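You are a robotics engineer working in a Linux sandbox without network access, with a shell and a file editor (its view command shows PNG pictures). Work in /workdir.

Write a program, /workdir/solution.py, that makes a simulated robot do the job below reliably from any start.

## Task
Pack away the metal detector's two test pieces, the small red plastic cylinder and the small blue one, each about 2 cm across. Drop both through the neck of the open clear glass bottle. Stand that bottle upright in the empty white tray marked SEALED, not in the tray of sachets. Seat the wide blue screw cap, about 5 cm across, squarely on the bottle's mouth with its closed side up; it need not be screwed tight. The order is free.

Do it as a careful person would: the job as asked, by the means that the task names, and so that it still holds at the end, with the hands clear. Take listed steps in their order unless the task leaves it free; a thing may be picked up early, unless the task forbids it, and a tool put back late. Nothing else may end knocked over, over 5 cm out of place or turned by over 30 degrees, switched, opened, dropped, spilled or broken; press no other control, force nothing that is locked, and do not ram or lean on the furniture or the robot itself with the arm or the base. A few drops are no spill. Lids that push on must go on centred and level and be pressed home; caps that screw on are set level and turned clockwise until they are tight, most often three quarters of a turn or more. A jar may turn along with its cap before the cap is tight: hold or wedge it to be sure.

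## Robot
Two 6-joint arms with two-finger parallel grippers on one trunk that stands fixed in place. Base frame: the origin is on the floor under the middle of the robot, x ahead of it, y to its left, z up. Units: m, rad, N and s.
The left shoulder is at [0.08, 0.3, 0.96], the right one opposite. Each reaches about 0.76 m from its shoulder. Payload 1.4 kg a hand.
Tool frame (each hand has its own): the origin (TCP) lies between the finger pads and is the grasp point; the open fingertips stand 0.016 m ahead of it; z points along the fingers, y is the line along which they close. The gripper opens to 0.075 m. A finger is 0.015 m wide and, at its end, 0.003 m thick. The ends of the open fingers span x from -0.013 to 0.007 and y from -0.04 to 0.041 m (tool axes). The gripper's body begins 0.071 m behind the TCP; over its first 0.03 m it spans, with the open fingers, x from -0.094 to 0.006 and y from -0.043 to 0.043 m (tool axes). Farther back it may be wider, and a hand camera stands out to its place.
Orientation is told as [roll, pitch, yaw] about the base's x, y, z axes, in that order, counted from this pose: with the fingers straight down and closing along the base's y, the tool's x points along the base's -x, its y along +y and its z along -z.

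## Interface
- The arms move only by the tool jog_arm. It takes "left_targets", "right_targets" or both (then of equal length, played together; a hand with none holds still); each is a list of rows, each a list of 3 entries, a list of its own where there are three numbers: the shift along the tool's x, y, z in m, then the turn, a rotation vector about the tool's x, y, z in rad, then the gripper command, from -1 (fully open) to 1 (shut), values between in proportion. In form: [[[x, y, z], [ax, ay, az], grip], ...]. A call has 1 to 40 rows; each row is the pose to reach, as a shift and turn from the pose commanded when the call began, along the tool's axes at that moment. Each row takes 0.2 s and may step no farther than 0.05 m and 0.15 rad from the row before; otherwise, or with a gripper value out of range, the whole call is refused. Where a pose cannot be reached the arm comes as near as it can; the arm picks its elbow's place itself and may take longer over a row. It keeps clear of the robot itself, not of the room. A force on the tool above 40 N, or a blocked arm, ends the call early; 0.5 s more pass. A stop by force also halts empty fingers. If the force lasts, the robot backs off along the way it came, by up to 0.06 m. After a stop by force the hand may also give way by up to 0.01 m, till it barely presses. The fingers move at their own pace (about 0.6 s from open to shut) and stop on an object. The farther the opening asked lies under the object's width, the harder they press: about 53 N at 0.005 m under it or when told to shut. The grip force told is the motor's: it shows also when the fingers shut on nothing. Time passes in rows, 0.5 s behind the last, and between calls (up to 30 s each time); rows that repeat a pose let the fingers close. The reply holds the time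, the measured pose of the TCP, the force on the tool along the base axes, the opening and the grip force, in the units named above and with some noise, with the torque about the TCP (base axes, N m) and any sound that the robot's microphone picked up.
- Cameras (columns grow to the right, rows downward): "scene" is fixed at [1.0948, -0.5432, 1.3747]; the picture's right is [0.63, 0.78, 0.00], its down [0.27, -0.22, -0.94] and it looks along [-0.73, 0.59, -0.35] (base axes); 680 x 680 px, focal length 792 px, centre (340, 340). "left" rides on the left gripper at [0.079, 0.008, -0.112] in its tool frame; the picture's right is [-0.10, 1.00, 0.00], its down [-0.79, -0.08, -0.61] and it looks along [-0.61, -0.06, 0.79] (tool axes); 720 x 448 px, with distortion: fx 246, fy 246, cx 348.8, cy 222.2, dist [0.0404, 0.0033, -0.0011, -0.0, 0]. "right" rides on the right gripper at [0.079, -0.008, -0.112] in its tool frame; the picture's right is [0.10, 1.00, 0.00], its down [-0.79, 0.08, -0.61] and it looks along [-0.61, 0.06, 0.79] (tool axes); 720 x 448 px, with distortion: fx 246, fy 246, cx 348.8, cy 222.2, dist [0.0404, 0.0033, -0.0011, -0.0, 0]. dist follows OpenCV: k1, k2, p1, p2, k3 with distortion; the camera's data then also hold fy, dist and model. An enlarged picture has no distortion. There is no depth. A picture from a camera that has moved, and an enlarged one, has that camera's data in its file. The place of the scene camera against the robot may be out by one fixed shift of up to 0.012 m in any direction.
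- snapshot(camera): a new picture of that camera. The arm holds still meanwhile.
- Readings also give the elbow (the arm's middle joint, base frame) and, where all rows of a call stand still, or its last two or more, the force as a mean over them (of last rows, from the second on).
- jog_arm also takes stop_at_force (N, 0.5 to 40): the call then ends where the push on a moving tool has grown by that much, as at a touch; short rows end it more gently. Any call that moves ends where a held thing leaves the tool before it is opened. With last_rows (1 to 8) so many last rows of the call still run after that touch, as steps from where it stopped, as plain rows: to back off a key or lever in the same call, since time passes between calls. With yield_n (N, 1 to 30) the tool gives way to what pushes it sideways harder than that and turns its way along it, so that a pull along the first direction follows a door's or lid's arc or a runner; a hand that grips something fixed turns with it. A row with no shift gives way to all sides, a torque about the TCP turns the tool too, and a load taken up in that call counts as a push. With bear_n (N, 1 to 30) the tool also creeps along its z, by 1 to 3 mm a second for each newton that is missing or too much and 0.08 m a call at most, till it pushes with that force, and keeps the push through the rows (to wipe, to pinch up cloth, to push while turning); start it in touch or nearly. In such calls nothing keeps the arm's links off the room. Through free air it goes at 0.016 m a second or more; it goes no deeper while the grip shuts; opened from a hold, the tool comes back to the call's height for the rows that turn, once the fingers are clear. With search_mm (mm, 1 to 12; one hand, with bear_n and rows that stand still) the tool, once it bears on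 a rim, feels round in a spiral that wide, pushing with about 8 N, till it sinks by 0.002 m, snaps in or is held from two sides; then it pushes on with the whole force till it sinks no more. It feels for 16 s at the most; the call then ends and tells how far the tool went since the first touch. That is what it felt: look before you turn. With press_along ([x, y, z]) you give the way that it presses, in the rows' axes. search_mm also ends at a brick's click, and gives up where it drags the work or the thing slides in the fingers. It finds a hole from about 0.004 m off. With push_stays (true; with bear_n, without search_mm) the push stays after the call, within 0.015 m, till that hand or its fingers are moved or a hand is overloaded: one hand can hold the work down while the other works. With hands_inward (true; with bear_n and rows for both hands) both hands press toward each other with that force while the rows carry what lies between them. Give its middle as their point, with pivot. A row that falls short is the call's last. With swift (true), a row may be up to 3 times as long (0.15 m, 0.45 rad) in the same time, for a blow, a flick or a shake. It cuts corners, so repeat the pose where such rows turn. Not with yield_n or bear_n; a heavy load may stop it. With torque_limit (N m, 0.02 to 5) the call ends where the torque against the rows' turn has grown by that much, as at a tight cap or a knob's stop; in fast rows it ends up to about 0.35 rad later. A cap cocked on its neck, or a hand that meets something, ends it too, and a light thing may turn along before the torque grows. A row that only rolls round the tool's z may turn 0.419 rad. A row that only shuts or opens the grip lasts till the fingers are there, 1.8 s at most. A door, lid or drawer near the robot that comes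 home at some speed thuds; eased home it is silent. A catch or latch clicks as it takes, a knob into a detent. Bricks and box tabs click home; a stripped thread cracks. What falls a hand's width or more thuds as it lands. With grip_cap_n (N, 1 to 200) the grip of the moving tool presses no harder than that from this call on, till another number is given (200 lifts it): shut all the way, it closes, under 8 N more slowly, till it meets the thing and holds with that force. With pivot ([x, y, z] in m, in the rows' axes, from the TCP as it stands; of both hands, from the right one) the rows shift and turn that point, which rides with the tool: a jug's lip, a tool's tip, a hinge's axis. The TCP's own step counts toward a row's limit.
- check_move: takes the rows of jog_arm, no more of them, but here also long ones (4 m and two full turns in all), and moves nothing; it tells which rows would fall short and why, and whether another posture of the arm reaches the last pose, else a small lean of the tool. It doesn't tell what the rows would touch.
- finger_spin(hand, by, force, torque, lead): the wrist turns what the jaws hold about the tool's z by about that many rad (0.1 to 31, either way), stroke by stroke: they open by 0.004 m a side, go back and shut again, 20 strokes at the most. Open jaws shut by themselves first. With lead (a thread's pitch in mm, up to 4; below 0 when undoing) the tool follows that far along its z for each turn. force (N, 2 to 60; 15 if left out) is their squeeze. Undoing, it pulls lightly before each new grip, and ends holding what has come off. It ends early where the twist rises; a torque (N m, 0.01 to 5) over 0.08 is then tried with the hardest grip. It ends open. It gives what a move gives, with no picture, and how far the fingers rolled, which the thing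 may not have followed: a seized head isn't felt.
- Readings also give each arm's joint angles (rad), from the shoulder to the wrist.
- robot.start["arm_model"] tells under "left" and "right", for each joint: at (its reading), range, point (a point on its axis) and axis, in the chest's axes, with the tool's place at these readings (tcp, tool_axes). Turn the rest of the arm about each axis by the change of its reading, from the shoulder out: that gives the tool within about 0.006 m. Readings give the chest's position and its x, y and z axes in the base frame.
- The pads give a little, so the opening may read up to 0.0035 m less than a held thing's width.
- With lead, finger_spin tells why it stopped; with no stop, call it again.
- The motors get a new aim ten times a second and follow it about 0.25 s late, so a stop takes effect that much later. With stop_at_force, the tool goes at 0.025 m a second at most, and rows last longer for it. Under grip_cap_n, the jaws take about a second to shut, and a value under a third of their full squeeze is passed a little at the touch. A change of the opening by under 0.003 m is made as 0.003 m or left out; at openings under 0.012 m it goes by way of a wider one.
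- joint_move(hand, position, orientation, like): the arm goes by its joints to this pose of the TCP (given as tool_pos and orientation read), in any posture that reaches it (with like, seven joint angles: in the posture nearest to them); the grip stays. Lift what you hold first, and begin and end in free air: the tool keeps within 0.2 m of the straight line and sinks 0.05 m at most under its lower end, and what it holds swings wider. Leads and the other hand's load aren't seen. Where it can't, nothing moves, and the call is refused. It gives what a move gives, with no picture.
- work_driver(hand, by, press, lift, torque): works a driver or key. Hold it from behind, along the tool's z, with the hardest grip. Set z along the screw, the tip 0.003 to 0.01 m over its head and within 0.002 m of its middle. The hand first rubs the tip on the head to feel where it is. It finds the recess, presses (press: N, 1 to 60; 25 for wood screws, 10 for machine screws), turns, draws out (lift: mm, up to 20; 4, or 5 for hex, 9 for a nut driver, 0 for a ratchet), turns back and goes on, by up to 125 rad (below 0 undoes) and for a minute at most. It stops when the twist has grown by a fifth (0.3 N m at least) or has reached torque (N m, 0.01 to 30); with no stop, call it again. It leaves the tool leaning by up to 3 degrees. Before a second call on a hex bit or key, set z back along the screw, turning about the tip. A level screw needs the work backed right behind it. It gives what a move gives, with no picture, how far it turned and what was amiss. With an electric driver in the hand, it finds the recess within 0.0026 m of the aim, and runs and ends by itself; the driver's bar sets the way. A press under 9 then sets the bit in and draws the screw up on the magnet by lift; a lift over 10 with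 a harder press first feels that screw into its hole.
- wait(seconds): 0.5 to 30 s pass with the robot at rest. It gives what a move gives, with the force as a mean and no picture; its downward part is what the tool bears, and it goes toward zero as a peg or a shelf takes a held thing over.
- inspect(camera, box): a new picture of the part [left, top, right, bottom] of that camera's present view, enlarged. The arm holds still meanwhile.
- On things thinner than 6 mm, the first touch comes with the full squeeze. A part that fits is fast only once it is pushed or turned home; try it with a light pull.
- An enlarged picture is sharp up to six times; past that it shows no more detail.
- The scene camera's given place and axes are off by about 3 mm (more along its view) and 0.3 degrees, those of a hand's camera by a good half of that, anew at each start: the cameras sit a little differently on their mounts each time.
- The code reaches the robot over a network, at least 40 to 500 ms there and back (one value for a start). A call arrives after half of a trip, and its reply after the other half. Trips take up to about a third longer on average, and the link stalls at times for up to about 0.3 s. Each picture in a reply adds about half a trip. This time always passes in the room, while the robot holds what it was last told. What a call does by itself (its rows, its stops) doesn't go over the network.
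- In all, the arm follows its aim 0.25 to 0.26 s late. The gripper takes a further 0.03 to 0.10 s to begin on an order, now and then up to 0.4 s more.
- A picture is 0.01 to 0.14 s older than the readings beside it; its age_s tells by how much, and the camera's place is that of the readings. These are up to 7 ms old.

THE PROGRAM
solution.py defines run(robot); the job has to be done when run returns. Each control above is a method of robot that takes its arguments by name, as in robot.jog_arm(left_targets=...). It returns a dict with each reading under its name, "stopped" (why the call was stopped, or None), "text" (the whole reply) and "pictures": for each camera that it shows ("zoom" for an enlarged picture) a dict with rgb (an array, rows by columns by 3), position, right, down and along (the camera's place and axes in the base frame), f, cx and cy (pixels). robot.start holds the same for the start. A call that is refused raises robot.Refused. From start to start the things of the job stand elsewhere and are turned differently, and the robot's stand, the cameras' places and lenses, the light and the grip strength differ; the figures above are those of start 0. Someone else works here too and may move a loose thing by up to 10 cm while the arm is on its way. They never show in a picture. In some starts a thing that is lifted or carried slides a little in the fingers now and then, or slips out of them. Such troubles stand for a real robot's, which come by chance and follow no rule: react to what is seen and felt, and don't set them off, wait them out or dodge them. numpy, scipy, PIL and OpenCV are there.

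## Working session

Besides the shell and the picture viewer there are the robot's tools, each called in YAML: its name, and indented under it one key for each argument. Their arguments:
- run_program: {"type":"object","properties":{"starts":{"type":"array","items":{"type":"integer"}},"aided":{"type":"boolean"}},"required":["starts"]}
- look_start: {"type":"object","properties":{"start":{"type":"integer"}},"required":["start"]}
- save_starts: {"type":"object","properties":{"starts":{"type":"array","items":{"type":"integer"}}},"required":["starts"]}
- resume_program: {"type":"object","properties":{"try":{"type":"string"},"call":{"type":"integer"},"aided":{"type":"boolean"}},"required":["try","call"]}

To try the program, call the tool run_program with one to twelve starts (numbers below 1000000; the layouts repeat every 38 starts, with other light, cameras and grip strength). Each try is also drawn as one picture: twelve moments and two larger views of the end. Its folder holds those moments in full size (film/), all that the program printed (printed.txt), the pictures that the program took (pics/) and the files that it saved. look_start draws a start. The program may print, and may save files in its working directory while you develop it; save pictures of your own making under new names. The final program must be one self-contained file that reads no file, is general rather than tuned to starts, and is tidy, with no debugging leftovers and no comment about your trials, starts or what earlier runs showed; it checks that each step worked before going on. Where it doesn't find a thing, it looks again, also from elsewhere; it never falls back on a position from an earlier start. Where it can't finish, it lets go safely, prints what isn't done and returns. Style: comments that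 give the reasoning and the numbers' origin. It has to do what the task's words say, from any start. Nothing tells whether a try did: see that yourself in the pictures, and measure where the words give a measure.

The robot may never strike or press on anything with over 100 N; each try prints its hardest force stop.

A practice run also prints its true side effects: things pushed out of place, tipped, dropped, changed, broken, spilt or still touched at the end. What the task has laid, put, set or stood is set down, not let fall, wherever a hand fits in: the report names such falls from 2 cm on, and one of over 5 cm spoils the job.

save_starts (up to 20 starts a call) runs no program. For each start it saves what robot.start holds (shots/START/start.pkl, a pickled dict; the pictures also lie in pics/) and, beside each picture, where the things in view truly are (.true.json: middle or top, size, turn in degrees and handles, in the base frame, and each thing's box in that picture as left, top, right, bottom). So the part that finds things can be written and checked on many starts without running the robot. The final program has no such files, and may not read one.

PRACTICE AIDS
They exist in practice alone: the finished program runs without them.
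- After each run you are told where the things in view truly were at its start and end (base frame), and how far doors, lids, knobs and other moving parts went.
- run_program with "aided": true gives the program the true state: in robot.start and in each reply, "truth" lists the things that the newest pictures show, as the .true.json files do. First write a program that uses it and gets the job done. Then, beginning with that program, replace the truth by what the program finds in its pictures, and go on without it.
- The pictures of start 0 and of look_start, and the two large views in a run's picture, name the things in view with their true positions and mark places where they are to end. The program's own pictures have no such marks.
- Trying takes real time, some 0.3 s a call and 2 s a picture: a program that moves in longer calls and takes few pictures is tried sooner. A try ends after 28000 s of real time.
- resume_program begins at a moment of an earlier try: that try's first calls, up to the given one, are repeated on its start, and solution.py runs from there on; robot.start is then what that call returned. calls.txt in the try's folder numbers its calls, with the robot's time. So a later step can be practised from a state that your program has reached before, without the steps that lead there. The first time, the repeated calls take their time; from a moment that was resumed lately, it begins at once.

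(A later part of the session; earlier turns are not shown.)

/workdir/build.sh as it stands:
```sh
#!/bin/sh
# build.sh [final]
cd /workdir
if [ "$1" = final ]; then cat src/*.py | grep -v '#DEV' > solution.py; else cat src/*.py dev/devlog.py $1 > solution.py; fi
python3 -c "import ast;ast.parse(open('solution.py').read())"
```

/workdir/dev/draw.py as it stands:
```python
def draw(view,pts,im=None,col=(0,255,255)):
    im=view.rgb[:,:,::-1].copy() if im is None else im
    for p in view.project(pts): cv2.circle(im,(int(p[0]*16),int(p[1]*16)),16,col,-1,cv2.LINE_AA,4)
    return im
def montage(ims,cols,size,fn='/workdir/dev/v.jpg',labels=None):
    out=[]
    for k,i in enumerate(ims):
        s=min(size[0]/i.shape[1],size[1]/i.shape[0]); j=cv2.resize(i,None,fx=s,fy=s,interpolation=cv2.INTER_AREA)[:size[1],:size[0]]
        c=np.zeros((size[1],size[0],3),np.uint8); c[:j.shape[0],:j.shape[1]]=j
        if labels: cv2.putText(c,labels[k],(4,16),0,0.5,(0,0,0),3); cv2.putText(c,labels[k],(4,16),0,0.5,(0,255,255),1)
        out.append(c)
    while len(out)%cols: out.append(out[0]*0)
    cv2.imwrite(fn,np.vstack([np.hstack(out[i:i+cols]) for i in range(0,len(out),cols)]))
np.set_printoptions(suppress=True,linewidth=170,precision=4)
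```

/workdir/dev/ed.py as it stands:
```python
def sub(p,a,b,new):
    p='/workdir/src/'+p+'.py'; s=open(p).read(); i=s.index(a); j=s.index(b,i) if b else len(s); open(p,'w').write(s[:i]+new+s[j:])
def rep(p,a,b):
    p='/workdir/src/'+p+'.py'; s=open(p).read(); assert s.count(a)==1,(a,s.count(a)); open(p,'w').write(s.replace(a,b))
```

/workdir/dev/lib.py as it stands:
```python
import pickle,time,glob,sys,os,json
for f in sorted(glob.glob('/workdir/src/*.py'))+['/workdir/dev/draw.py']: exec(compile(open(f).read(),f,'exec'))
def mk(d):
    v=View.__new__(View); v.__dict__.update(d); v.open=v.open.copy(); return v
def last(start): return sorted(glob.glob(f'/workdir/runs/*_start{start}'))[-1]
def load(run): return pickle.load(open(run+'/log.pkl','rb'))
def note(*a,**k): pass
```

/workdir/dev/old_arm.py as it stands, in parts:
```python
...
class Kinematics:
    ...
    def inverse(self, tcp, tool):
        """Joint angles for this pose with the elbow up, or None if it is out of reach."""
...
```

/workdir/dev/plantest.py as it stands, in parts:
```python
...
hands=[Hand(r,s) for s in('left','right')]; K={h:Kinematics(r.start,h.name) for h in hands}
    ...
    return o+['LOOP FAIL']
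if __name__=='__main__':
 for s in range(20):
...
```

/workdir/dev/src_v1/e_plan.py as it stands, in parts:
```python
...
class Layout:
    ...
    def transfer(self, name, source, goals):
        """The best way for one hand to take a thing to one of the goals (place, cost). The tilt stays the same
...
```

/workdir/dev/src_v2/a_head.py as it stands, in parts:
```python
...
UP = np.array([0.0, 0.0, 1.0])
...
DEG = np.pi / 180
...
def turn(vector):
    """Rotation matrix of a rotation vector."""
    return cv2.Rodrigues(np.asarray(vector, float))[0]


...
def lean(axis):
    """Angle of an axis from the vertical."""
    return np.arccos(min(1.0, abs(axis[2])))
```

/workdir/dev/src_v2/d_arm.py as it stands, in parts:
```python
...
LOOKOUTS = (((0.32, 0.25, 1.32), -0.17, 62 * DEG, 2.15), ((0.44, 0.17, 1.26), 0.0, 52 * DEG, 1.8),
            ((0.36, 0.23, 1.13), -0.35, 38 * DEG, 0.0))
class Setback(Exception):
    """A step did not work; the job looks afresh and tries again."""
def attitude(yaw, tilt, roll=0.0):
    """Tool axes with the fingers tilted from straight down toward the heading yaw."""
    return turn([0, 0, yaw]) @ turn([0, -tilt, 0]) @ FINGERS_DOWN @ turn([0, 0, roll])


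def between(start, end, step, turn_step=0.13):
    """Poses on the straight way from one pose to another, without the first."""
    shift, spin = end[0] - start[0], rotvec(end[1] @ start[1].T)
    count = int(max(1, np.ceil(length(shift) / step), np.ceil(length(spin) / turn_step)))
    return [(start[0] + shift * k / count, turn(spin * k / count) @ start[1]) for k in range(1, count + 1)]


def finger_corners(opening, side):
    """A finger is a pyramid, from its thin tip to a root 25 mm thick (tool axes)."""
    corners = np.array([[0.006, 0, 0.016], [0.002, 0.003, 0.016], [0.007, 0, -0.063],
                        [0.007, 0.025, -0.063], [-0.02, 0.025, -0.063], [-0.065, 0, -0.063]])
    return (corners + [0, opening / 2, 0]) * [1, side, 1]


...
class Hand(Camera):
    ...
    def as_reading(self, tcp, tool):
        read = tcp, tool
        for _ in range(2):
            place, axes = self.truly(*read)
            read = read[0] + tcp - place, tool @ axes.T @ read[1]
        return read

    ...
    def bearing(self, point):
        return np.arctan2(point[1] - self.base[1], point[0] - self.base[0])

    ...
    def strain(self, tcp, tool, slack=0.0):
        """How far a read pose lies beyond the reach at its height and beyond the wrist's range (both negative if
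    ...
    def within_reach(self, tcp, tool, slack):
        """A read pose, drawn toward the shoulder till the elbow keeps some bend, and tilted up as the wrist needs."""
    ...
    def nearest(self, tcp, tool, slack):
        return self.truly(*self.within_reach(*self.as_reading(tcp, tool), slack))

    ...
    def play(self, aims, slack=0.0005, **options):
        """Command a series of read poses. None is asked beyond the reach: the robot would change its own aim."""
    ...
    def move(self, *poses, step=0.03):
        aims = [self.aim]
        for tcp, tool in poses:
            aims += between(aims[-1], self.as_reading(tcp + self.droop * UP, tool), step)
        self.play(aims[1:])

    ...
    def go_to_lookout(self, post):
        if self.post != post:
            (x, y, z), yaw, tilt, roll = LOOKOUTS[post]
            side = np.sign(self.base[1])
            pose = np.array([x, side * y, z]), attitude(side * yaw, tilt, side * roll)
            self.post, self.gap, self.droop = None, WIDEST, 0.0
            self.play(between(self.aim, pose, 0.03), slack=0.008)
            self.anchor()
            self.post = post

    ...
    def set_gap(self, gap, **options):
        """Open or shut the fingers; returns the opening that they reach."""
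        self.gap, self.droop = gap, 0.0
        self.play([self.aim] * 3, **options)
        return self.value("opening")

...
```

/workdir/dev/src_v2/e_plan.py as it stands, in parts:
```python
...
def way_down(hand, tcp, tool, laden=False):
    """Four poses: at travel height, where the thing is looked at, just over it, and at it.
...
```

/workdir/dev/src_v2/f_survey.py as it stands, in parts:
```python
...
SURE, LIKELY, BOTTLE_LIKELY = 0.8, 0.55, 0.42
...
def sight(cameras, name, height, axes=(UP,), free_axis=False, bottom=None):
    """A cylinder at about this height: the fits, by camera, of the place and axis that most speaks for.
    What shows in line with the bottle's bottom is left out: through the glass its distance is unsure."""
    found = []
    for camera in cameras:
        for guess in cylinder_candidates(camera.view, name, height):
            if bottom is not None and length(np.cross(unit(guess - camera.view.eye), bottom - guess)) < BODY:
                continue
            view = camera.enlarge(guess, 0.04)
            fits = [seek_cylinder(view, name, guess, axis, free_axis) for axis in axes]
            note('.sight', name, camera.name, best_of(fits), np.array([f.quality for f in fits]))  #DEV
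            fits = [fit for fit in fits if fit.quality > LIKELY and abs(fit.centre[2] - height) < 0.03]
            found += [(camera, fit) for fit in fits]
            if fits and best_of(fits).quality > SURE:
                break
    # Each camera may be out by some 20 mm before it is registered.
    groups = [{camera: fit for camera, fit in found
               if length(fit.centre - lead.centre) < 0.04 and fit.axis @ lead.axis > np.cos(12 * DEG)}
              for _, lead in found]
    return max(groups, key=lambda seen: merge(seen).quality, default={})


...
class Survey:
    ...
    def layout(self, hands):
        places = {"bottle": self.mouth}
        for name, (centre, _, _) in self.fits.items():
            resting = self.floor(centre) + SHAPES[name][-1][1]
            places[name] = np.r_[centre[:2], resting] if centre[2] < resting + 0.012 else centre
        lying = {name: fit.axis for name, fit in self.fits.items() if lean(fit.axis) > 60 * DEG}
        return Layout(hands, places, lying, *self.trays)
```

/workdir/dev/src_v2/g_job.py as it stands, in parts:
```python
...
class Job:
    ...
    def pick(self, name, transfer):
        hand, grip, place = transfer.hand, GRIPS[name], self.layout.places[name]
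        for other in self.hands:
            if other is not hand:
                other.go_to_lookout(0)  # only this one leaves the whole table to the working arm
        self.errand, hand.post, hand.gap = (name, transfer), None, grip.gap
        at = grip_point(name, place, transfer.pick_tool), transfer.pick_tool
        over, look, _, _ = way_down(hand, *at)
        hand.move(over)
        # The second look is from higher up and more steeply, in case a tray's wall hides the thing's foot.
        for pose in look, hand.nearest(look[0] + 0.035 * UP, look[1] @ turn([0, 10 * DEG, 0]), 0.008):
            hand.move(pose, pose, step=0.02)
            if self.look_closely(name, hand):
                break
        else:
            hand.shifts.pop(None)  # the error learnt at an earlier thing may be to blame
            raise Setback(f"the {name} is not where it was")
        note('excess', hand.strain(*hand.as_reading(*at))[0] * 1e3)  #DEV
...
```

run_program:
  starts: [2,6,14]
  aided: true

```text
start 2: the program ran to its end; ended at 230 s after 209 calls; force stops 0; side effects: iron piece on the floor; lab bottle/cap lies loose on lab bottle, it isn't pressed or screwed on; picture: runs/027_start2/film.png
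truly, at the start (base frame, m): test piece middle [0.454, 0.016, 0.891], turned 94.0 degrees; lab bottle middle [0.635, 0.14, 0.948], turned 97.0 degrees; test piece middle [0.443, 0.11, 0.891], turned -45.0 degrees; tray middle [0.494, -0.157, 0.9], turned 2.0 degrees; cap middle [0.48, 0.169, 0.893], turned 90.0 degrees; powder sachet middle [0.479, 0.446, 0.888], turned 89.0 degrees; desiccant canister middle [0.529, -0.331, 0.894], turned 80.0 degrees; desiccant dish middle [0.55, -0.35, 0.891], turned 90.0 degrees; desiccant canister middle [0.571, -0.331, 0.894], turned 66.0 degrees; powder sachet middle [0.477, 0.517, 0.888], turned 88.0 degrees; powder sachet middle [0.477, 0.517, 0.896], turned 87.0 degrees; powder sachet middle [0.564, 0.446, 0.888], turned 92.0 degrees; powder sachet middle [0.564, 0.446, 0.896], turned 92.0 degrees; pill bottle middle [0.53, -0.53, 0.929], turned 46.0 degrees; tray middle [0.52, 0.55, 0.895], turned -90.0 degrees; powder sachet middle [0.477, 0.584, 0.888], turned 93.0 degrees
truly, at the end (base frame, m): test piece middle [0.55, 0.035, 0.891], turned -96.0 degrees; lab bottle middle [0.509, -0.142, 0.952], turned 67.0 degrees; tray middle [0.494, -0.157, 0.9], turned 2.0 degrees; cap middle [0.48, 0.169, 0.893], turned 90.0 degrees; desiccant canister middle [0.529, -0.331, 0.894], turned 80.0 degrees; desiccant canister middle [0.571, -0.331, 0.894], turned 66.0 degrees; desiccant dish middle [0.55, -0.35, 0.891], turned 90.0 degrees; desiccant canister middle [0.528, -0.372, 0.894], turned -72.0 degrees; desiccant canister middle [0.571, -0.371, 0.894], turned -154.0 degrees; status sign middle [0.7, -0.281, 0.917], turned 90.0 degrees
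truly, parts that move: metal detector reject flap turns from 0 (shut) to 50 (open) degrees: -0 at the start, -0 to -0 on the way, -0 at the end; metal detector main switch turns from 0 (shut) to 90 (open) degrees: 0 at the start, 0 to 0 on the way, 0 at the end; metal detector reset button slides from 0 (shut) to 3 (open) mm: -0 at the start, -0 to -0 on the way, -0 at the end
Trying again: TEST DROP red piece.
Trying again: TEST DROP blue piece.
Trying again: the right arm fell short of its aim.
Trying again: the right arm fell short of its aim.
Trying again: the right arm fell short of its aim.
Trying again: the right arm fell short of its aim.
Trying again: the right arm fell short of its aim.
Trying again: the right arm fell short of its aim.
Trying again: the right arm fell short of its aim.
Trying again: the right arm fell short of its aim.
Trying again: the right arm fell short of its aim.
Trying again: the right arm fell short of its aim.
Trying again: the right arm fell short of its aim.
Trying again: the right arm fell short of its aim.
Trying again: the right arm fell short of its aim.
Trying again: the right arm fell short of its aim.
Trying again: the right arm fell short of its aim.
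Giving up: too many setbacks.
Not done: the red piece is not in the bottle; the blue piece is not in the bottle; the cap is not seated.

start 6: the program ran to its end; ended at 176 s after 121 calls; force stops 0; side effects: lab bottle/cap lies loose on lab bottle, it isn't pressed or screwed on; picture: runs/027_start6/film.png
truly, at the start (base frame, m): test piece middle [0.428, -0.022, 0.891], turned 163.0 degrees; lab bottle middle [0.696, 0.082, 0.948], turned -132.0 degrees; test piece middle [0.552, -0.003, 0.891], turned 155.0 degrees; tray middle [0.481, -0.251, 0.9], turned -86.0 degrees; cap middle [0.513, 0.15, 0.893], turned 90.0 degrees; powder sachet middle [0.477, 0.417, 0.896], turned 87.0 degrees; powder sachet middle [0.477, 0.484, 0.888], turned 93.0 degrees; powder sachet middle [0.477, 0.484, 0.896], turned 90.0 degrees; desiccant canister middle [0.529, -0.431, 0.894], turned 80.0 degrees; tray middle [0.52, 0.45, 0.895], turned -90.0 degrees; desiccant canister middle [0.528, -0.472, 0.894], turned -72.0 degrees; powder sachet middle [0.565, 0.415, 0.896], turned 90.0 degrees; desiccant dish middle [0.55, -0.45, 0.891], turned 90.0 degrees; desiccant canister middle [0.571, -0.431, 0.894], turned 66.0 degrees; powder sachet middle [0.476, 0.553, 0.888], turned 91.0 degrees; powder sachet middle [0.564, 0.484, 0.888], turned 89.0 degrees
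truly, at the end (base frame, m): test piece middle [0.428, -0.022, 0.891], turned 163.0 degrees; lab bottle middle [0.481, -0.224, 0.952], turned -164.0 degrees; test piece middle [0.587, 0.021, 0.891], turned 167.0 degrees; tray middle [0.481, -0.251, 0.9], turned -86.0 degrees; cap middle [0.513, 0.15, 0.893], turned 90.0 degrees; status sign middle [0.733, -0.3, 0.917], turned 90.0 degrees; desiccant canister middle [0.529, -0.431, 0.894], turned 80.0 degrees; desiccant canister middle [0.571, -0.431, 0.894], turned 66.0 degrees
truly, parts that move: metal detector reject flap turns from 0 (shut) to 50 (open) degrees: -0 at the start, -0 to -0 on the way, -0 at the end; metal detector main switch turns from 0 (shut) to 90 (open) degrees: 0 at the start, 0 to 0 on the way, 0 at the end; metal detector reset button slides from 0 (shut) to 3 (open) mm: -0 at the start, -0 to -0 on the way, -0 at the end
Trying again: TEST DROP red piece.
Trying again: the right arm fell short of its aim.
Trying again: the right arm fell short of its aim.
Trying again: the right arm fell short of its aim.
Trying again: the right arm fell short of its aim.
Trying again: the right arm fell short of its aim.
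Trying again: the right arm fell short of its aim.
Trying again: the right arm fell short of its aim.
Trying again: the right arm fell short of its aim.
Trying again: the right arm fell short of its aim.
Trying again: the right arm fell short of its aim.
Trying again: the right arm fell short of its aim.
Trying again: the right arm fell short of its aim.
Trying again: the right arm fell short of its aim.
Trying again: the right arm fell short of its aim.
Trying again: the right arm fell short of its aim.
Trying again: the right arm fell short of its aim.
Giving up: too many setbacks.
Not done: the red piece is not in the bottle; the blue piece is not in the bottle; the cap is not seated.

start 14: the program ran to its end; ended at 171 s after 129 calls; force stops 0; side effects: lab bottle/cap lies loose on lab bottle, it isn't pressed or screwed on; picture: runs/027_start14/film.png
truly, at the start (base frame, m): test piece middle [0.56, -0.132, 0.891], turned 29.0 degrees; lab bottle middle [0.719, -0.002, 0.948], turned 127.0 degrees; test piece middle [0.638, -0.145, 0.891], turned 12.0 degrees; tray middle [0.59, -0.338, 0.9], turned -3.0 degrees; cap middle [0.58, 0.039, 0.893], turned 90.0 degrees; powder sachet middle [0.577, 0.434, 0.896], turned 90.0 degrees; tray middle [0.62, 0.4, 0.895], turned -90.0 degrees; powder sachet middle [0.576, 0.503, 0.888], turned 91.0 degrees; desiccant canister middle [0.629, -0.481, 0.894], turned 80.0 degrees; powder sachet middle [0.664, 0.434, 0.888], turned 89.0 degrees; powder sachet middle [0.664, 0.434, 0.896], turned 89.0 degrees; desiccant canister middle [0.628, -0.522, 0.894], turned -72.0 degrees; desiccant dish middle [0.65, -0.5, 0.891], turned 90.0 degrees; desiccant canister middle [0.671, -0.481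, 0.894], turned 66.0 degrees; powder sachet middle [0.661, 0.504, 0.888], turned 88.0 degrees; powder sachet middle [0.661, 0.504, 0.896], turned 88.0 degrees
truly, at the end (base frame, m): test piece middle [0.56, -0.132, 0.891], turned 29.0 degrees; lab bottle middle [0.562, -0.335, 0.952], turned 100.0 degrees; test piece middle [0.642, -0.126, 0.891], turned -67.0 degrees; tray middle [0.59, -0.338, 0.9], turned -3.0 degrees; cap middle [0.58, 0.039, 0.893], turned 90.0 degrees; desiccant canister middle [0.629, -0.481, 0.894], turned 80.0 degrees; desiccant canister middle [0.671, -0.481, 0.894], turned 66.0 degrees; desiccant dish middle [0.65, -0.5, 0.891], turned 90.0 degrees; desiccant canister middle [0.628, -0.522, 0.894], turned -72.0 degrees; status sign middle [0.8, -0.411, 0.917], turned 90.0 degrees; desiccant canister middle [0.671, -0.521, 0.894], turned -154.0 degrees
truly, parts that move: metal detector reject flap turns from 0 (shut) to 50 (open) degrees: -0 at the start, -0 to -0 on the way, -0 at the end; metal detector main switch turns from 0 (shut) to 90 (open) degrees: 0 at the start, 0 to 0 on the way, 0 at the end; metal detector reset button slides from 0 (shut) to 3 (open) mm: -0 at the start, -0 to -0 on the way, -0 at the end
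Trying again: TEST DROP red piece.
Trying again: the right arm fell short of its aim.
Trying again: the right arm fell short of its aim.
Trying again: the right arm fell short of its aim.
Trying again: the right arm fell short of its aim.
Trying again: the right arm fell short of its aim.
Trying again: the right arm fell short of its aim.
Trying again: the right arm fell short of its aim.
Trying again: the right arm fell short of its aim.
Trying again: the right arm fell short of its aim.
Trying again: the right arm fell short of its aim.
Trying again: the right arm fell short of its aim.
Trying again: the right arm fell short of its aim.
Trying again: the right arm fell short of its aim.
Trying again: the right arm fell short of its aim.
Trying again: the right arm fell short of its aim.
Trying again: the right arm fell short of its aim.
Giving up: too many setbacks.
Not done: the red piece is not in the bottle; the blue piece is not in the bottle; the cap is not seated.
```

```bash
cd /workdir && for s in 6 14; do echo == $s; sed -n '/TEST DROP/,$p' runs/027_start$s/notes.txt | grep -v trayq | head -42 | cut -c1-260; done
```

```text
== 6
84 t131 setback TEST DROP red piece
85 t133 . r 3 [0.553,-0.008,0.942] [-1.3,0.9,-5.4] [-12.4,6.2,3.2] 0.0444
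86 t135 . r 3 [0.543,-0.013,0.965] [0.3,1.6,-7.3] [2.2,3.4,2.8] 0.0444
87 t137 . r 7 [0.526,-0.022,1.076] [-0.995,1.4,-0.074] [3.2,-3.6,0.8] 0.0444
88 t139 TEXT (right hand out of reach, approached as far as the arm can: row 8 (row 8: joint 6 at its end (1 is at the shoulder); short by 0.013 m and 0.122 rad))
88 t139 . r 24 [0.467,-0.089,1.148] [147.2,161.2,-172.4] [-1620.2,-560.5,1322.7] 0.0751
89 t140 .anchor [0.0,0.4,-0.4] [0.0,0.0,0.0]
89 t140 setback the right arm fell short of its aim
90 t142 TEXT (right hand out of reach, approached as far as the arm can: row 1 (row 1: joint 6 at its end (1 is at the shoulder); short by 0.014 m and 0.122 rad))
90 t142 . r 17 [0.468,-0.09,1.147] [147.5,160.3,-172.7] [-1616.5,-561.4,1320.7] 0.0751
91 t143 .anchor [0.1,0.2,-0.2] [0.0,0.0,0.0]
91 t143 setback the right arm fell short of its aim
92 t144 TEXT (right hand out of reach, approached as far as the arm can: row 1 (row 1: joint 6 at its end (1 is at the shoulder); short by 0.014 m and 0.122 rad))
92 t144 . r 17 [0.468,-0.09,1.146] [147.8,159.8,-173.5] [-1613.1,-558.0,1318.1] 0.0751
93 t145 .anchor [-0.1,0.5,-0.1] [-0.3,1.7,3.0]
93 t145 setback the right arm fell short of its aim
94 t146 TEXT (right hand out of reach, approached as far as the arm can: row 1 (row 1: joint 6 at its end (1 is at the shoulder); short by 0.015 m and 0.122 rad))
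94 t146 . r 17 [0.468,-0.09,1.146] [147.8,159.8,-173.6] [-1613.1,-558.0,1318.1] 0.0751
95 t147 .anchor [-0.1,0.4,0.0] [-0.3,1.7,1.0]
95 t147 setback the right arm fell short of its aim
96 t148 TEXT (right hand out of reach, approached as far as the arm can: row 1 (row 1: joint 6 at its end (1 is at the shoulder); short by 0.015 m and 0.122 rad))
96 t148 . r 17 [0.468,-0.09,1.146] [147.7,160.0,-173.6] [-1612.0,-557.7,1320.3] 0.0751
97 t149 .anchor [-0.2,0.5,-0.1] [0.0,-0.0,2.0]
97 t149 setback the right arm fell short of its aim
98 t150 TEXT (right hand out of reach, approached as far as the arm can: row 1 (row 1: joint 6 at its end (1 is at the shoulder); short by 0.015 m and 0.122 rad))
98 t150 . r 17 [0.468,-0.09,1.146] [147.8,159.8,-173.5] [-1613.1,-558.0,1318.1] 0.0751
99 t151 .anchor [-0.1,0.5,0.0] [-0.3,1.7,1.0]
99 t151 setback the right arm fell short of its aim
100 t152 TEXT (right hand out of reach, approached as far as the arm can: row 1 (row 1: joint 6 at its end (1 is at the shoulder); short by 0.015 m and 0.122 rad))
100 t152 . r 17 [0.468,-0.09,1.146] [147.9,159.7,-173.5] [-1613.1,-558.0,1318.1] 0.0751
101 t154 .anchor [-0.2,0.5,0.0] [-0.3,1.7,1.0]
101 t154 setback the right arm fell short of its aim
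102 t155 TEXT (right hand out of reach, approached as far as the arm can: row 1 (row 1: joint 6 at its end (1 is at the shoulder); short by 0.015 m and 0.122 rad))
102 t155 . r 17 [0.468,-0.09,1.146] [147.9,159.6,-173.5] [-1612.0,-557.7,1320.3] 0.0751
103 t156 .anchor [-0.1,0.5,0.0] [0.0,0.0,0.0]
103 t156 setback the right arm fell short of its aim
104 t157 TEXT (right hand out of reach, approached as far as the arm can: row 1 (row 1: joint 6 at its end (1 is at the shoulder); short by 0.014 m and 0.122 rad))
104 t157 . r 17 [0.468,-0.091,1.146] [148.3,158.6,-173.7] [-1612.2,-555.9,1318.8] 0.0751
105 t158 .anchor [-0.1,0.4,-0.1] [0.0,0.0,0.0]
105 t158 setback the right arm fell short of its aim
106 t159 TEXT (right hand out of reach, approached as far as the arm can: row 1 (row 1: joint 6 at its end (1 is at the shoulder); short by 0.013 m and 0.122 rad))
106 t159 . r 17 [0.469,-0.092,1.147] [148.7,157.6,-173.4] [-1612.2,-555.9,1318.8] 0.0751
== 14
92 t131 setback TEST DROP red piece
93 t132 . r 3 [0.645,-0.145,0.95] [0.0,0.2,5.8] [-2.1,-4.9,0.1] 0.0445
94 t134 . r 4 [0.634,-0.147,0.968] [0.8,0.9,-12.2] [-3.6,20.0,-1.5] 0.0445
95 t136 . r 6 [0.615,-0.152,1.078] [-0.6,0.5,4.7] [1.0,-12.5,-3.0] 0.0445
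96 t138 TEXT (right hand out of reach, approached as far as the arm can: row 7 (row 7: joint 6 at its end (1 is at the shoulder); short by 0.009 m and 0.07 rad))
96 t138 . r 22 [0.53,-0.182,1.144] [209.9,67.7,-175.9] [-1600.2,-280.5,1226.6] 0.0749
97 t139 .anchor [0.0,0.7,-0.1] [1.0,-0.1,2.0]
97 t139 setback the right arm fell short of its aim
98 t140 TEXT (right hand out of reach, approached as far as the arm can: row 1 (row 1: joint 6 at its end (1 is at the shoulder); short by 0.014 m and 0.105 rad))
98 t140 . r 16 [0.53,-0.184,1.144] [209.8,66.4,-176.2] [-1590.0,-278.2,1225.5] 0.0749
99 t141 .anchor [0.0,0.4,-0.2] [0.2,1.8,0.9]
99 t141 setback the right arm fell short of its aim
100 t142 TEXT (right hand out of reach, approached as far as the arm can: row 1 (row 1: joint 6 at its end (1 is at the shoulder); short by 0.015 m and 0.122 rad))
100 t142 . r 16 [0.53,-0.184,1.143] [209.7,65.6,-176.6] [-1584.9,-280.3,1227.0] 0.0749
101 t143 .anchor [0.0,0.5,-0.1] [0.0,0.0,0.0]
101 t143 setback the right arm fell short of its aim
102 t144 TEXT (right hand out of reach, approached as far as the arm can: row 1 (row 1: joint 6 at its end (1 is at the shoulder); short by 0.016 m and 0.122 rad))
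102 t144 . r 16 [0.53,-0.185,1.143] [209.5,64.8,-176.9] [-1580.5,-282.6,1227.4] 0.0749
103 t145 .anchor [0.0,0.5,-0.1] [0.0,0.0,0.0]
103 t145 setback the right arm fell short of its aim
104 t146 TEXT (right hand out of reach, approached as far as the arm can: row 1 (row 1: joint 6 at its end (1 is at the shoulder); short by 0.016 m and 0.122 rad))
104 t146 . r 16 [0.53,-0.186,1.142] [209.5,63.8,-177.8] [-1573.3,-283.6,1228.9] 0.0749
105 t147 .anchor [0.0,0.4,-0.1] [-2.0,0.2,-0.0]
105 t147 setback the right arm fell short of its aim
106 t148 TEXT (right hand out of reach, approached as far as the arm can: row 1 (row 1: joint 6 at its end (1 is at the shoulder); short by 0.015 m and 0.122 rad))
106 t148 . r 16 [0.529,-0.187,1.142] [209.3,62.7,-177.9] [-1569.7,-285.2,1229.8] 0.0749
107 t149 .anchor [0.0,0.5,-0.2] [0.0,0.0,0.0]
107 t149 setback the right arm fell short of its aim
108 t150 TEXT (right hand out of reach, approached as far as the arm can: row 1 (row 1: joint 6 at its end (1 is at the shoulder); short by 0.015 m and 0.122 rad))
108 t150 . r 16 [0.529,-0.188,1.142] [209.1,61.7,-178.4] [-1565.2,-285.9,1228.6] 0.0749
109 t150 .anchor [0.0,0.4,-0.1] [-0.902,0.977,0.482]
109 t150 setback the right arm fell short of its aim
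110 t152 TEXT (right hand out of reach, approached as far as the arm can: row 1 (row 1: joint 6 at its end (1 is at the shoulder); short by 0.015 m and 0.122 rad))
110 t152 . r 16 [0.529,-0.19,1.142] [209.4,60.3,-178.2] [-1562.3,-287.7,1228.5] 0.0749
111 t152 .anchor [-0.1,0.7,-0.1] [0.0,0.0,0.0]
111 t152 setback the right arm fell short of its aim
112 t154 TEXT (right hand out of reach, approached as far as the arm can: row 1 (row 1: joint 6 at its end (1 is at the shoulder); short by 0.015 m and 0.122 rad))
112 t154 . r 16 [0.529,-0.19,1.141] [209.2,59.6,-178.9] [-1557.8,-289.2,1228.1] 0.0749
113 t154 .anchor [-0.1,0.7,-0.2] [0.2,1.7,2.0]
113 t154 setback the right arm fell short of its aim
114 t155 TEXT (right hand out of reach, approached as far as the arm can: row 1 (row 1: joint 6 at its end (1 is at the shoulder); short by 0.015 m and 0.122 rad))
114 t155 . r 16 [0.529,-0.191,1.142] [209.2,58.6,-178.5] [-1552.6,-292.2,1228.1] 0.0749
```

```bash
cd /workdir && sed -n '/class Kinematics/,/class Camera/p' dev/old_arm.py; sed -n '/TEST DROP/,$p' runs/027_start2/notes.txt | grep -v trayq | grep -v ' \. ' | head -48 | cut -c1-230
```

```text
class Kinematics:
    """The arm as robot.start describes it."""
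    JOINTS = [0, 1, 3, 4, 5, 6]  # the third of the seven readings has no joint behind it

    def __init__(self, start, side):
        model, chest = start["arm_model"][side], np.array(start["chest position"])
        self.at, self.limits, self.points, self.axes = (
            np.array(model[key], float)[self.JOINTS] for key in ("at", "range", "point", "axis"))
        self.points, self.axes = self.points + chest, unit(self.axes)
        self.tcp = model["tcp"] + chest
        self.tool = Rotation.from_matrix(np.transpose(model["tool_axes"])).as_matrix()
        upper, lower = unit(np.diff(self.points[1:4], axis=0))
        self.straight = self.at[2] - np.arccos(upper @ lower)  # the elbow's reading at full stretch
        self.limits += [0.04, -0.04]
        self.limits[2, 0] = self.straight + 0.12

    def forward(self, angles):
        """TCP, tool axes and Jacobian."""
        rotation, offset, axes, points = np.eye(3), np.zeros(3), [], []
        for axis, point, change in zip(self.axes, self.points, angles - self.at):
            axes.append(rotation @ axis)
            points.append(rotation @ point + offset)
            rotation = rotation @ turn(axis * change)
            offset = points[-1] - rotation @ point
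        tcp = rotation @ self.tcp + offset
        return tcp, rotation @ self.tool, np.hstack([np.cross(axes, tcp - points), axes]).T

    def inverse(self, tcp, tool):
        """Joint angles for this pose with the elbow up, or None if it is out of reach."""
        angles = self.at
        for _ in range(25):
            place, axes, jacobian = self.forward(angles)
            miss = np.r_[tcp - place, 0.3 * cv2.Rodrigues(tool @ axes.T)[0][:, 0]]
            if length(miss) < 3e-4:
                return angles
            jacobian[3:] *= 0.3
            step = np.linalg.solve(jacobian.T @ jacobian + 1e-4 * np.eye(6), jacobian.T @ miss)
            angles = np.clip(angles + step * min(1, 0.5 / np.abs(step).max()), *self.limits.T)
        return None


class Camera:
90 t108 setback TEST DROP red piece
95 t119 .anchor [-0.6,0.4,-0.2] [-0.0,7.6,-3.5]
99 t119 .sight blue piece left ([0.444,0.201,0.995] [0.0,0.0,1.0] 0.292) [0.2919999957084656]
100 t119 .sight blue piece left ([0.391,0.477,0.818] [0.0,0.0,1.0] 0.232) [0.23199999332427979]
101 t119 .sight blue piece right ([0.467,0.029,0.86] [0.0,0.0,1.0] 0.394) [0.39399999380111694]
102 t119 .sight blue piece right ([0.461,0.019,0.891] [0.0,0.0,1.0] 0.960) [0.9599999785423279]
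103 t119 .sight blue piece scene ([0.493,0.122,0.923] [0.0,0.0,1.0] 0.299) [0.29899999499320984]
104 t119 .sight blue piece scene ([0.419,0.137,0.803] [0.0,0.0,1.0] 0.291) [0.29100000858306885]
105 t119 .sight cap left ([0.377,0.477,0.87] [0.0,0.0,1.0] 0.109) [0.10899999737739563]
106 t119 .sight cap left ([0.479,0.17,0.894] [0.0,0.0,1.0] 0.511) [0.5109999775886536]
107 t119 .sight cap right ([0.489,0.177,0.888] [0.0,0.0,1.0] 0.951) [0.9509999752044678]
108 t119 .sight cap scene ([0.489,0.177,0.893] [0.0,0.0,1.0] 0.958) [0.9580000042915344]
109 t119 bottle right [0.516,-0.136,1.018] ([0.517,-0.137,1.021] [0.0,0.0,1.0] 0.535)
110 t119 .sight red piece left ([0.447,0.434,0.924] [0.0,1.0,0.0] 0.404) [0.29600000381469727,0.3720000088214874,0.3050000071525574,0.2529999911785126,0.23899999260902405,0.1770000010728836,0.19499999284744263,0.40400001406669617,
111 t119 .sight red piece left ([0.504,0.425,0.981] [0.0,1.0,0.0] 0.570) [0.32199999690055847,0.3959999978542328,0.328000009059906,0.30300000309944153,0.24799999594688416,0.20800000429153442,0.2070000022649765,0.5699999928474426,0
112 t119 .sight red piece right ([0.603,-0.587,0.849] [0.966,0.259,0.0] 0.320) [0.21400000154972076,0.3179999887943268,0.3199999928474426,0.21899999678134918,0.2669999897480011,0.20200000703334808,0.21899999678134918,0.20000000298
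113 t119 .sight red piece scene ([0.271,0.891,0.902] [0.707,0.707,0.0] 0.526) [0.41499999165534973,0.39100000262260437,0.3610000014305115,0.41100001335144043,0.5260000228881836,0.4740000069141388,0.3880000114440918,0.3989999890327
114 t119 .sight red piece scene ([0.519,0.853,0.786] [1.0,0.0,0.0] 0.568) [0.3610000014305115,0.5680000185966492,0.5529999732971191,0.33899998664855957,0.29499998688697815,0.24799999594688416,0.2930000126361847,0.32199999690055847
115 t119 inside red piece left 0.000
116 t119 inside red piece scene 0.000
116 t119 survey 0 (red piece) [0.516,-0.137,1.02] red(None None 0.000) blu([0.461,0.019,0.894] [0.0,0.0,1.0] 0.960) cap([0.489,0.177,0.892] [0.0,0.0,1.0] 1.909) ([0.0,0.0,0.0] [-0.0,0.005,0.001] [0.0,-0.005,-0.013])
118 t137 .anchor [-0.8,-1.0,0.8] [-0.9,-6.2,-11.7]
120 t139 .anchor [-0.8,-0.7,2.2] [3.3,-1.8,10.0]
124 t139 .sight blue piece left ([0.454,0.192,1.017] [0.0,0.0,1.0] 0.258) [0.257999986410141]
125 t139 .sight blue piece right ([0.491,0.142,0.92] [0.0,0.0,1.0] 0.234) [0.23399999737739563]
126 t139 .sight blue piece scene ([0.493,0.121,0.923] [0.0,0.0,1.0] 0.310) [0.3100000023841858]
127 t139 .sight blue piece scene ([0.432,0.116,0.817] [0.0,0.0,1.0] 0.277) [0.2770000100135803]
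128 t139 .sight cap left ([0.478,0.169,0.892] [0.0,0.0,1.0] 0.982) [0.9819999933242798]
129 t139 .sight cap scene ([0.489,0.177,0.893] [0.0,0.0,1.0] 0.947) [0.9470000267028809]
130 t139 .sight red piece scene ([0.27,0.875,0.907] [0.707,0.707,0.0] 0.510) [0.44600000977516174,0.4830000102519989,0.37700000405311584,0.453000009059906,0.5099999904632568,0.453000009059906,0.36500000953674316,0.3919999897480011
131 t139 .sight red piece scene ([0.513,0.851,0.786] [1.0,0.0,0.0] 0.553) [0.3709999918937683,0.5529999732971191,0.5299999713897705,0.32100000977516174,0.27799999713897705,0.25200000405311584,0.28299999237060547,0.3149999976158142
132 t139 inside red piece left 0.000
133 t139 inside red piece right 0.020
134 t139 inside red piece scene 0.005
134 t139 survey 1 (red piece) [0.516,-0.137,1.02] red(None None 0.000) blu([0.461,0.019,0.894] [0.0,0.0,1.0] 0.960) cap([0.483,0.175,0.893] [0.0,0.0,1.0] 1.929) ([0.005,0.007,0.001] [0.0,0.0,0.0] [-0.005,-0.007,-0.013])
136 t151 .anchor [-0.2,0.7,-2.3] [6.2,5.4,-2.9]
138 t155 .anchor [0.1,0.1,-1.2] [-9.5,7.4,4.1]
142 t155 .sight blue piece left ([0.453,0.017,0.894] [0.0,0.0,1.0] 0.862) [0.8619999885559082]
143 t155 .sight blue piece right ([0.463,0.014,0.896] [0.0,0.0,1.0] 0.866) [0.8659999966621399]
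144 t155 .sight blue piece scene ([0.488,0.12,0.923] [0.0,0.0,1.0] 0.303) [0.30300000309944153]
145 t155 .sight blue piece scene ([0.426,0.114,0.817] [0.0,0.0,1.0] 0.298) [0.2980000078678131]
146 t155 .sight cap left ([0.481,0.168,0.894] [0.0,0.0,1.0] 0.952) [0.9520000219345093]
147 t155 .sight cap right ([0.494,0.169,0.896] [0.0,0.0,1.0] 0.939) [0.9390000104904175]
148 t155 .sight cap scene ([0.483,0.175,0.893] [0.0,0.0,1.0] 0.958) [0.9580000042915344]
149 t155 .sight red piece left ([0.805,0.183,0.941] [0.259,0.966,0.0] 0.322) [0.30000001192092896,0.19200000166893005,0.1899999976158142,0.18299999833106995,0.17000000178813934,0.20999999344348907,0.32199999690055847,0.28499999642
150 t155 .sight red piece left ([0.58,0.452,0.877] [0.0,1.0,0.0] 0.589) [0.27000001072883606,0.24500000476837158,0.24400000274181366,0.28999999165534973,0.2329999953508377,0.24899999797344208,0.19499999284744263,0.5889999866485596
151 t155 .sight red piece right ([0.561,0.806,0.802] [0.966,0.259,0.0] 0.637) [0.3869999945163727,0.6269999742507935,0.6370000243186951,0.4970000088214874,0.3790000081062317,0.3540000021457672,0.4519999921321869,0.5009999871253967
152 t155 .sight red piece right ([0.335,0.079,0.899] [0.0,1.0,0.0] 0.395) [0.37599998712539673,0.2370000034570694,0.3109999895095825,0.2540000081062317,0.26499998569488525,0.2879999876022339,0.23399999737739563,0.39500001072883606
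```

```bash
cd /workdir && cat > dev/pathtest.py <<'EOF'
exec(open('dev/plantest.py').read().replace("__main__","x"))
def sweep(a,b,n=20):
    ea,eb=(Rotation.from_matrix(p[1]).as_euler('ZYZ') for p in (a,b))
    return list(zip(np.linspace(a[0],b[0],n),Rotation.from_euler('ZYZ',np.linspace(ea,eb,n)).as_matrix()))
h=hands[0]; k=K[h]; k.limits+=[-.035,.035]; k.limits[2,0]=k.straight+.02
for post in (0,1,2):
  (x,y,z),yaw,tilt,roll=LOOKOUTS[post]; L=np.array([x,y,z]),attitude(yaw,tilt,roll)
  print('post',post,k.inverse(*h.within_reach(*L,.008)))
  bad={'slerp':[], 'euler':[]}; n=0
  for p in ([.45,.0],[.45,.3],[.6,-.1],[.7,.2],[.42,-.15]):
    for t in (20,42,59,88):
        for sw in (-60,-30,0,30,60):
            pl=np.r_[p,.9]; tool=attitude(h.bearing(pl)+sw*DEG,t*DEG)
            if max(h.strain(pl,tool)[:2])>0.01: continue
            over=way_down(h,pl,tool)[0]; n+=1
            for nm,path in (('slerp',between(over,L,.05,.25)),('euler',sweep(over,L,12))):
                f=[i for i,q in enumerate(path) if k.inverse(*h.within_reach(*q,.008)) is None]
                if f: bad[nm].append((p,t,sw,f,len(path)))
  for nm in bad: print(nm,n,len(bad[nm]),bad[nm][:6])
EOF
python3 dev/pathtest.py
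```

```text
post 0 [ 0.5473 -0.4153  1.2286  1.2769  1.9021 -1.966 ]
slerp 72 1 [([0.45, 0.3], 20, 60, [5, 6, 7, 8, 9, 10, 11], 13)]
euler 72 0 []
post 1 [ 0.6192  0.2126  0.7602  1.3624  2.0459 -1.3864]
slerp 72 0 []
euler 72 0 []
post 2 [ 0.1946 -0.1629  1.4505  1.1965  1.4754 -0.1228]
slerp 72 0 []
euler 72 0 []
```

```bash
cd /workdir && python3 - <<'EOF'
exec(open('dev/ed.py').read())
rep('d_arm','def finger_corners','''def sweep(start, end):
    """Like between, for wide turns: the shortest one may run into the wrist's stop, so yaw, tilt and roll each
    change evenly instead."""
    count = len(between(start, end, 0.03, 0.11)) + 1
    angles = np.linspace(*(Rotation.from_matrix(tool).as_euler("ZYZ") for _, tool in (start, end)), count)
    return list(zip(np.linspace(start[0], end[0], count), Rotation.from_euler("ZYZ", angles).as_matrix()))[1:]


def finger_corners''')
rep('d_arm','self.play(between(self.aim, pose, 0.03), slack=0.008)','self.play(sweep(self.aim, pose), slack=0.008)')
rep('g_job','        hand.move(over)\n','        hand.play(sweep(hand.aim, hand.as_reading(*over)))\n')
rep('f_survey','''            fits = [fit for fit in fits if fit.quality > LIKELY and''','''            least = LIKELY + 0.15 * (len(axes) > 1)  # among many axes, one will fit clutter by chance
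            fits = [fit for fit in fits if fit.quality > least and''')
rep('f_survey',"np.array([f.quality for f in fits]))","np.array([f.quality for f in fits], float))")
EOF
cat > dev/t_drop.py <<'EOF'

_pick=Job.pick; _dropped=set()
def pick(self,name,transfer):
    if 'piece' in name and name not in _dropped:
        h=transfer.hand; p=self.layout.places[name]
        yaw=np.arctan2(*transfer.pick_tool[1::-1,2])
        _pick(self,name,transfer._replace(tilt=57,pick_tool=attitude(yaw,57*DEG)))
        _dropped.add(name)
        pose=h.nearest(p+.024*UP,attitude(yaw,18*DEG,.9 if name[0]=='r' else -.5)@turn([.35 if name[0]=='r' else -.4,0,0]),.01)
        h.move(pose,step=.01)
        h.set_gap(.05); h.move((pose[0]+.04*UP,pose[1])); h.set_gap(0)
        raise Setback('TEST DROP '+name)
    _pick(self,name,transfer)
Job.pick=pick
EOF
./build.sh dev/t_drop.py; python3 - <<'EOF'
exec(open('/workdir/dev/lib.py').read())
for r,x in ((.9,.35),(.9,-.35),(-.5,-.4),(-.5,.4),(1.2,0)):
    R=attitude(0,18*DEG,r)@turn([x,0,0])@attitude(0,57*DEG).T; a=R@UP; print(r,x,lean(a)/DEG,np.arctan2(a[1],a[0])/DEG)
EOF
```

```text
0.9 0.35 46.14120065734321 -48.59962529592768
0.9 -0.35 52.952929538845275 -75.59323449542292
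-0.5 -0.4 42.612242580199386 18.600483637853333
-0.5 0.4 47.69251110635659 52.689998999440284
1.2 0 52.27353863337337 -81.22056622952843
```

```bash
cd /workdir && sed -i "s/turn(\[.35 if name\[0\]=='r' else -.4,0,0\])/turn([-.35 if name[0]=='r' else 0,0 if name[0]=='r' else .25,0])/; s/else -.5)/else -.3)/" dev/t_drop.py && ./build.sh dev/t_drop.py
```

```text
(no output)
```

run_program:
  starts: [18,14]
  aided: true

```text
start 18: the program ran to its end; ended at 383 s after 286 calls; force stops 0; side effects: none; picture: runs/028_start18/film.png
truly, at the start (base frame, m): test piece middle [0.498, -0.153, 0.891], turned 62.0 degrees; lab bottle middle [0.646, 0.005, 0.948], turned -113.0 degrees; test piece middle [0.522, -0.07, 0.891], turned -2.0 degrees; tray middle [0.56, -0.305, 0.9], turned 90.0 degrees; cap middle [0.53, 0.025, 0.893], turned 90.0 degrees; powder sachet middle [0.529, 0.296, 0.888], turned 89.0 degrees; powder sachet middle [0.527, 0.367, 0.888], turned 88.0 degrees; powder sachet middle [0.527, 0.367, 0.896], turned 87.0 degrees; powder sachet middle [0.527, 0.434, 0.896], turned 90.0 degrees; tray middle [0.57, 0.4, 0.895], turned -90.0 degrees; powder sachet middle [0.614, 0.296, 0.888], turned 92.0 degrees; powder sachet middle [0.614, 0.296, 0.896], turned 92.0 degrees; powder sachet middle [0.615, 0.365, 0.896], turned 90.0 degrees; powder sachet middle [0.526, 0.503, 0.888], turned 91.0 degrees; powder sachet middle [0.614, 0.434, 0.888], turned 89.0 degrees; powder sachet middle [0.614, 0.434, 0.896], turned 89.0 degrees
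truly, at the end (base frame, m): lab bottle middle [0.559, -0.302, 0.952], turned -141.0 degrees; tray middle [0.56, -0.305, 0.9], turned 90.0 degrees; cap middle [0.559, -0.302, 1.017], turned 54.0 degrees
truly, parts that move: metal detector reject flap turns from 0 (shut) to 50 (open) degrees: -0 at the start, -0 to -0 on the way, -0 at the end; metal detector main switch turns from 0 (shut) to 90 (open) degrees: 0 at the start, 0 to 0 on the way, 0 at the end; metal detector reset button slides from 0 (shut) to 3 (open) mm: -0 at the start, -0 to -0 on the way, -0 at the end
Trying again: TEST DROP red piece.
Trying again: TEST DROP blue piece.
Done.

start 14: the program ran to its end; ended at 398 s after 284 calls; force stops 0; side effects: steel piece on the floor; lab bottle/cap lies loose on lab bottle, it isn't pressed or screwed on; picture: runs/028_start14/film.png
truly, at the start (base frame, m): test piece middle [0.56, -0.132, 0.891], turned 29.0 degrees; lab bottle middle [0.719, -0.002, 0.948], turned 127.0 degrees; test piece middle [0.638, -0.145, 0.891], turned 12.0 degrees; tray middle [0.59, -0.338, 0.9], turned -3.0 degrees; cap middle [0.58, 0.039, 0.893], turned 90.0 degrees; powder sachet middle [0.577, 0.434, 0.896], turned 90.0 degrees; tray middle [0.62, 0.4, 0.895], turned -90.0 degrees; powder sachet middle [0.576, 0.503, 0.888], turned 91.0 degrees; desiccant canister middle [0.629, -0.481, 0.894], turned 80.0 degrees; powder sachet middle [0.664, 0.434, 0.888], turned 89.0 degrees; powder sachet middle [0.664, 0.434, 0.896], turned 89.0 degrees; desiccant canister middle [0.628, -0.522, 0.894], turned -72.0 degrees; desiccant dish middle [0.65, -0.5, 0.891], turned 90.0 degrees; desiccant canister middle [0.671, -0.481, 0.894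], turned 66.0 degrees; powder sachet middle [0.661, 0.504, 0.888], turned 88.0 degrees; powder sachet middle [0.661, 0.504, 0.896], turned 88.0 degrees
truly, at the end (base frame, m): lab bottle middle [0.579, -0.342, 0.952], turned 99.0 degrees; tray middle [0.59, -0.338, 0.9], turned -3.0 degrees; cap middle [0.58, 0.039, 0.893], turned 90.0 degrees; powder sachet middle [0.579, 0.296, 0.888], turned 89.0 degrees; powder sachet middle [0.577, 0.367, 0.896], turned 87.0 degrees; powder sachet middle [0.577, 0.367, 0.888], turned 88.0 degrees; powder sachet middle [0.577, 0.434, 0.896], turned 90.0 degrees; powder sachet middle [0.577, 0.434, 0.888], turned 93.0 degrees; powder sachet middle [0.664, 0.296, 0.896], turned 92.0 degrees; powder sachet middle [0.664, 0.296, 0.888], turned 92.0 degrees; tray middle [0.62, 0.4, 0.895], turned -90.0 degrees; powder sachet middle [0.665, 0.365, 0.896], turned 90.0 degrees; powder sachet middle [0.665, 0.365, 0.888], turned 89.0 degrees; powder sachet middle [0.576, 0.503, 0.888], turned 91.0 degrees; powder sachet middle [0.664, 0.434, 0.896], turned 89.0 degrees; powder sachet middle [0.664, 0.434, 0.888], turned 89.0 degrees
truly, parts that move: metal detector reject flap turns from 0 (shut) to 50 (open) degrees: -0 at the start, -0 to -0 on the way, -0 at the end; metal detector main switch turns from 0 (shut) to 90 (open) degrees: 0 at the start, 0 to 0 on the way, 0 at the end; metal detector reset button slides from 0 (shut) to 3 (open) mm: -0 at the start, -0 to -0 on the way, -0 at the end
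Trying again: TEST DROP red piece.
Trying again: TEST DROP blue piece.
Giving up: cannot find the blue piece.
Not done: the blue piece is not in the bottle; the cap is not seated.
```

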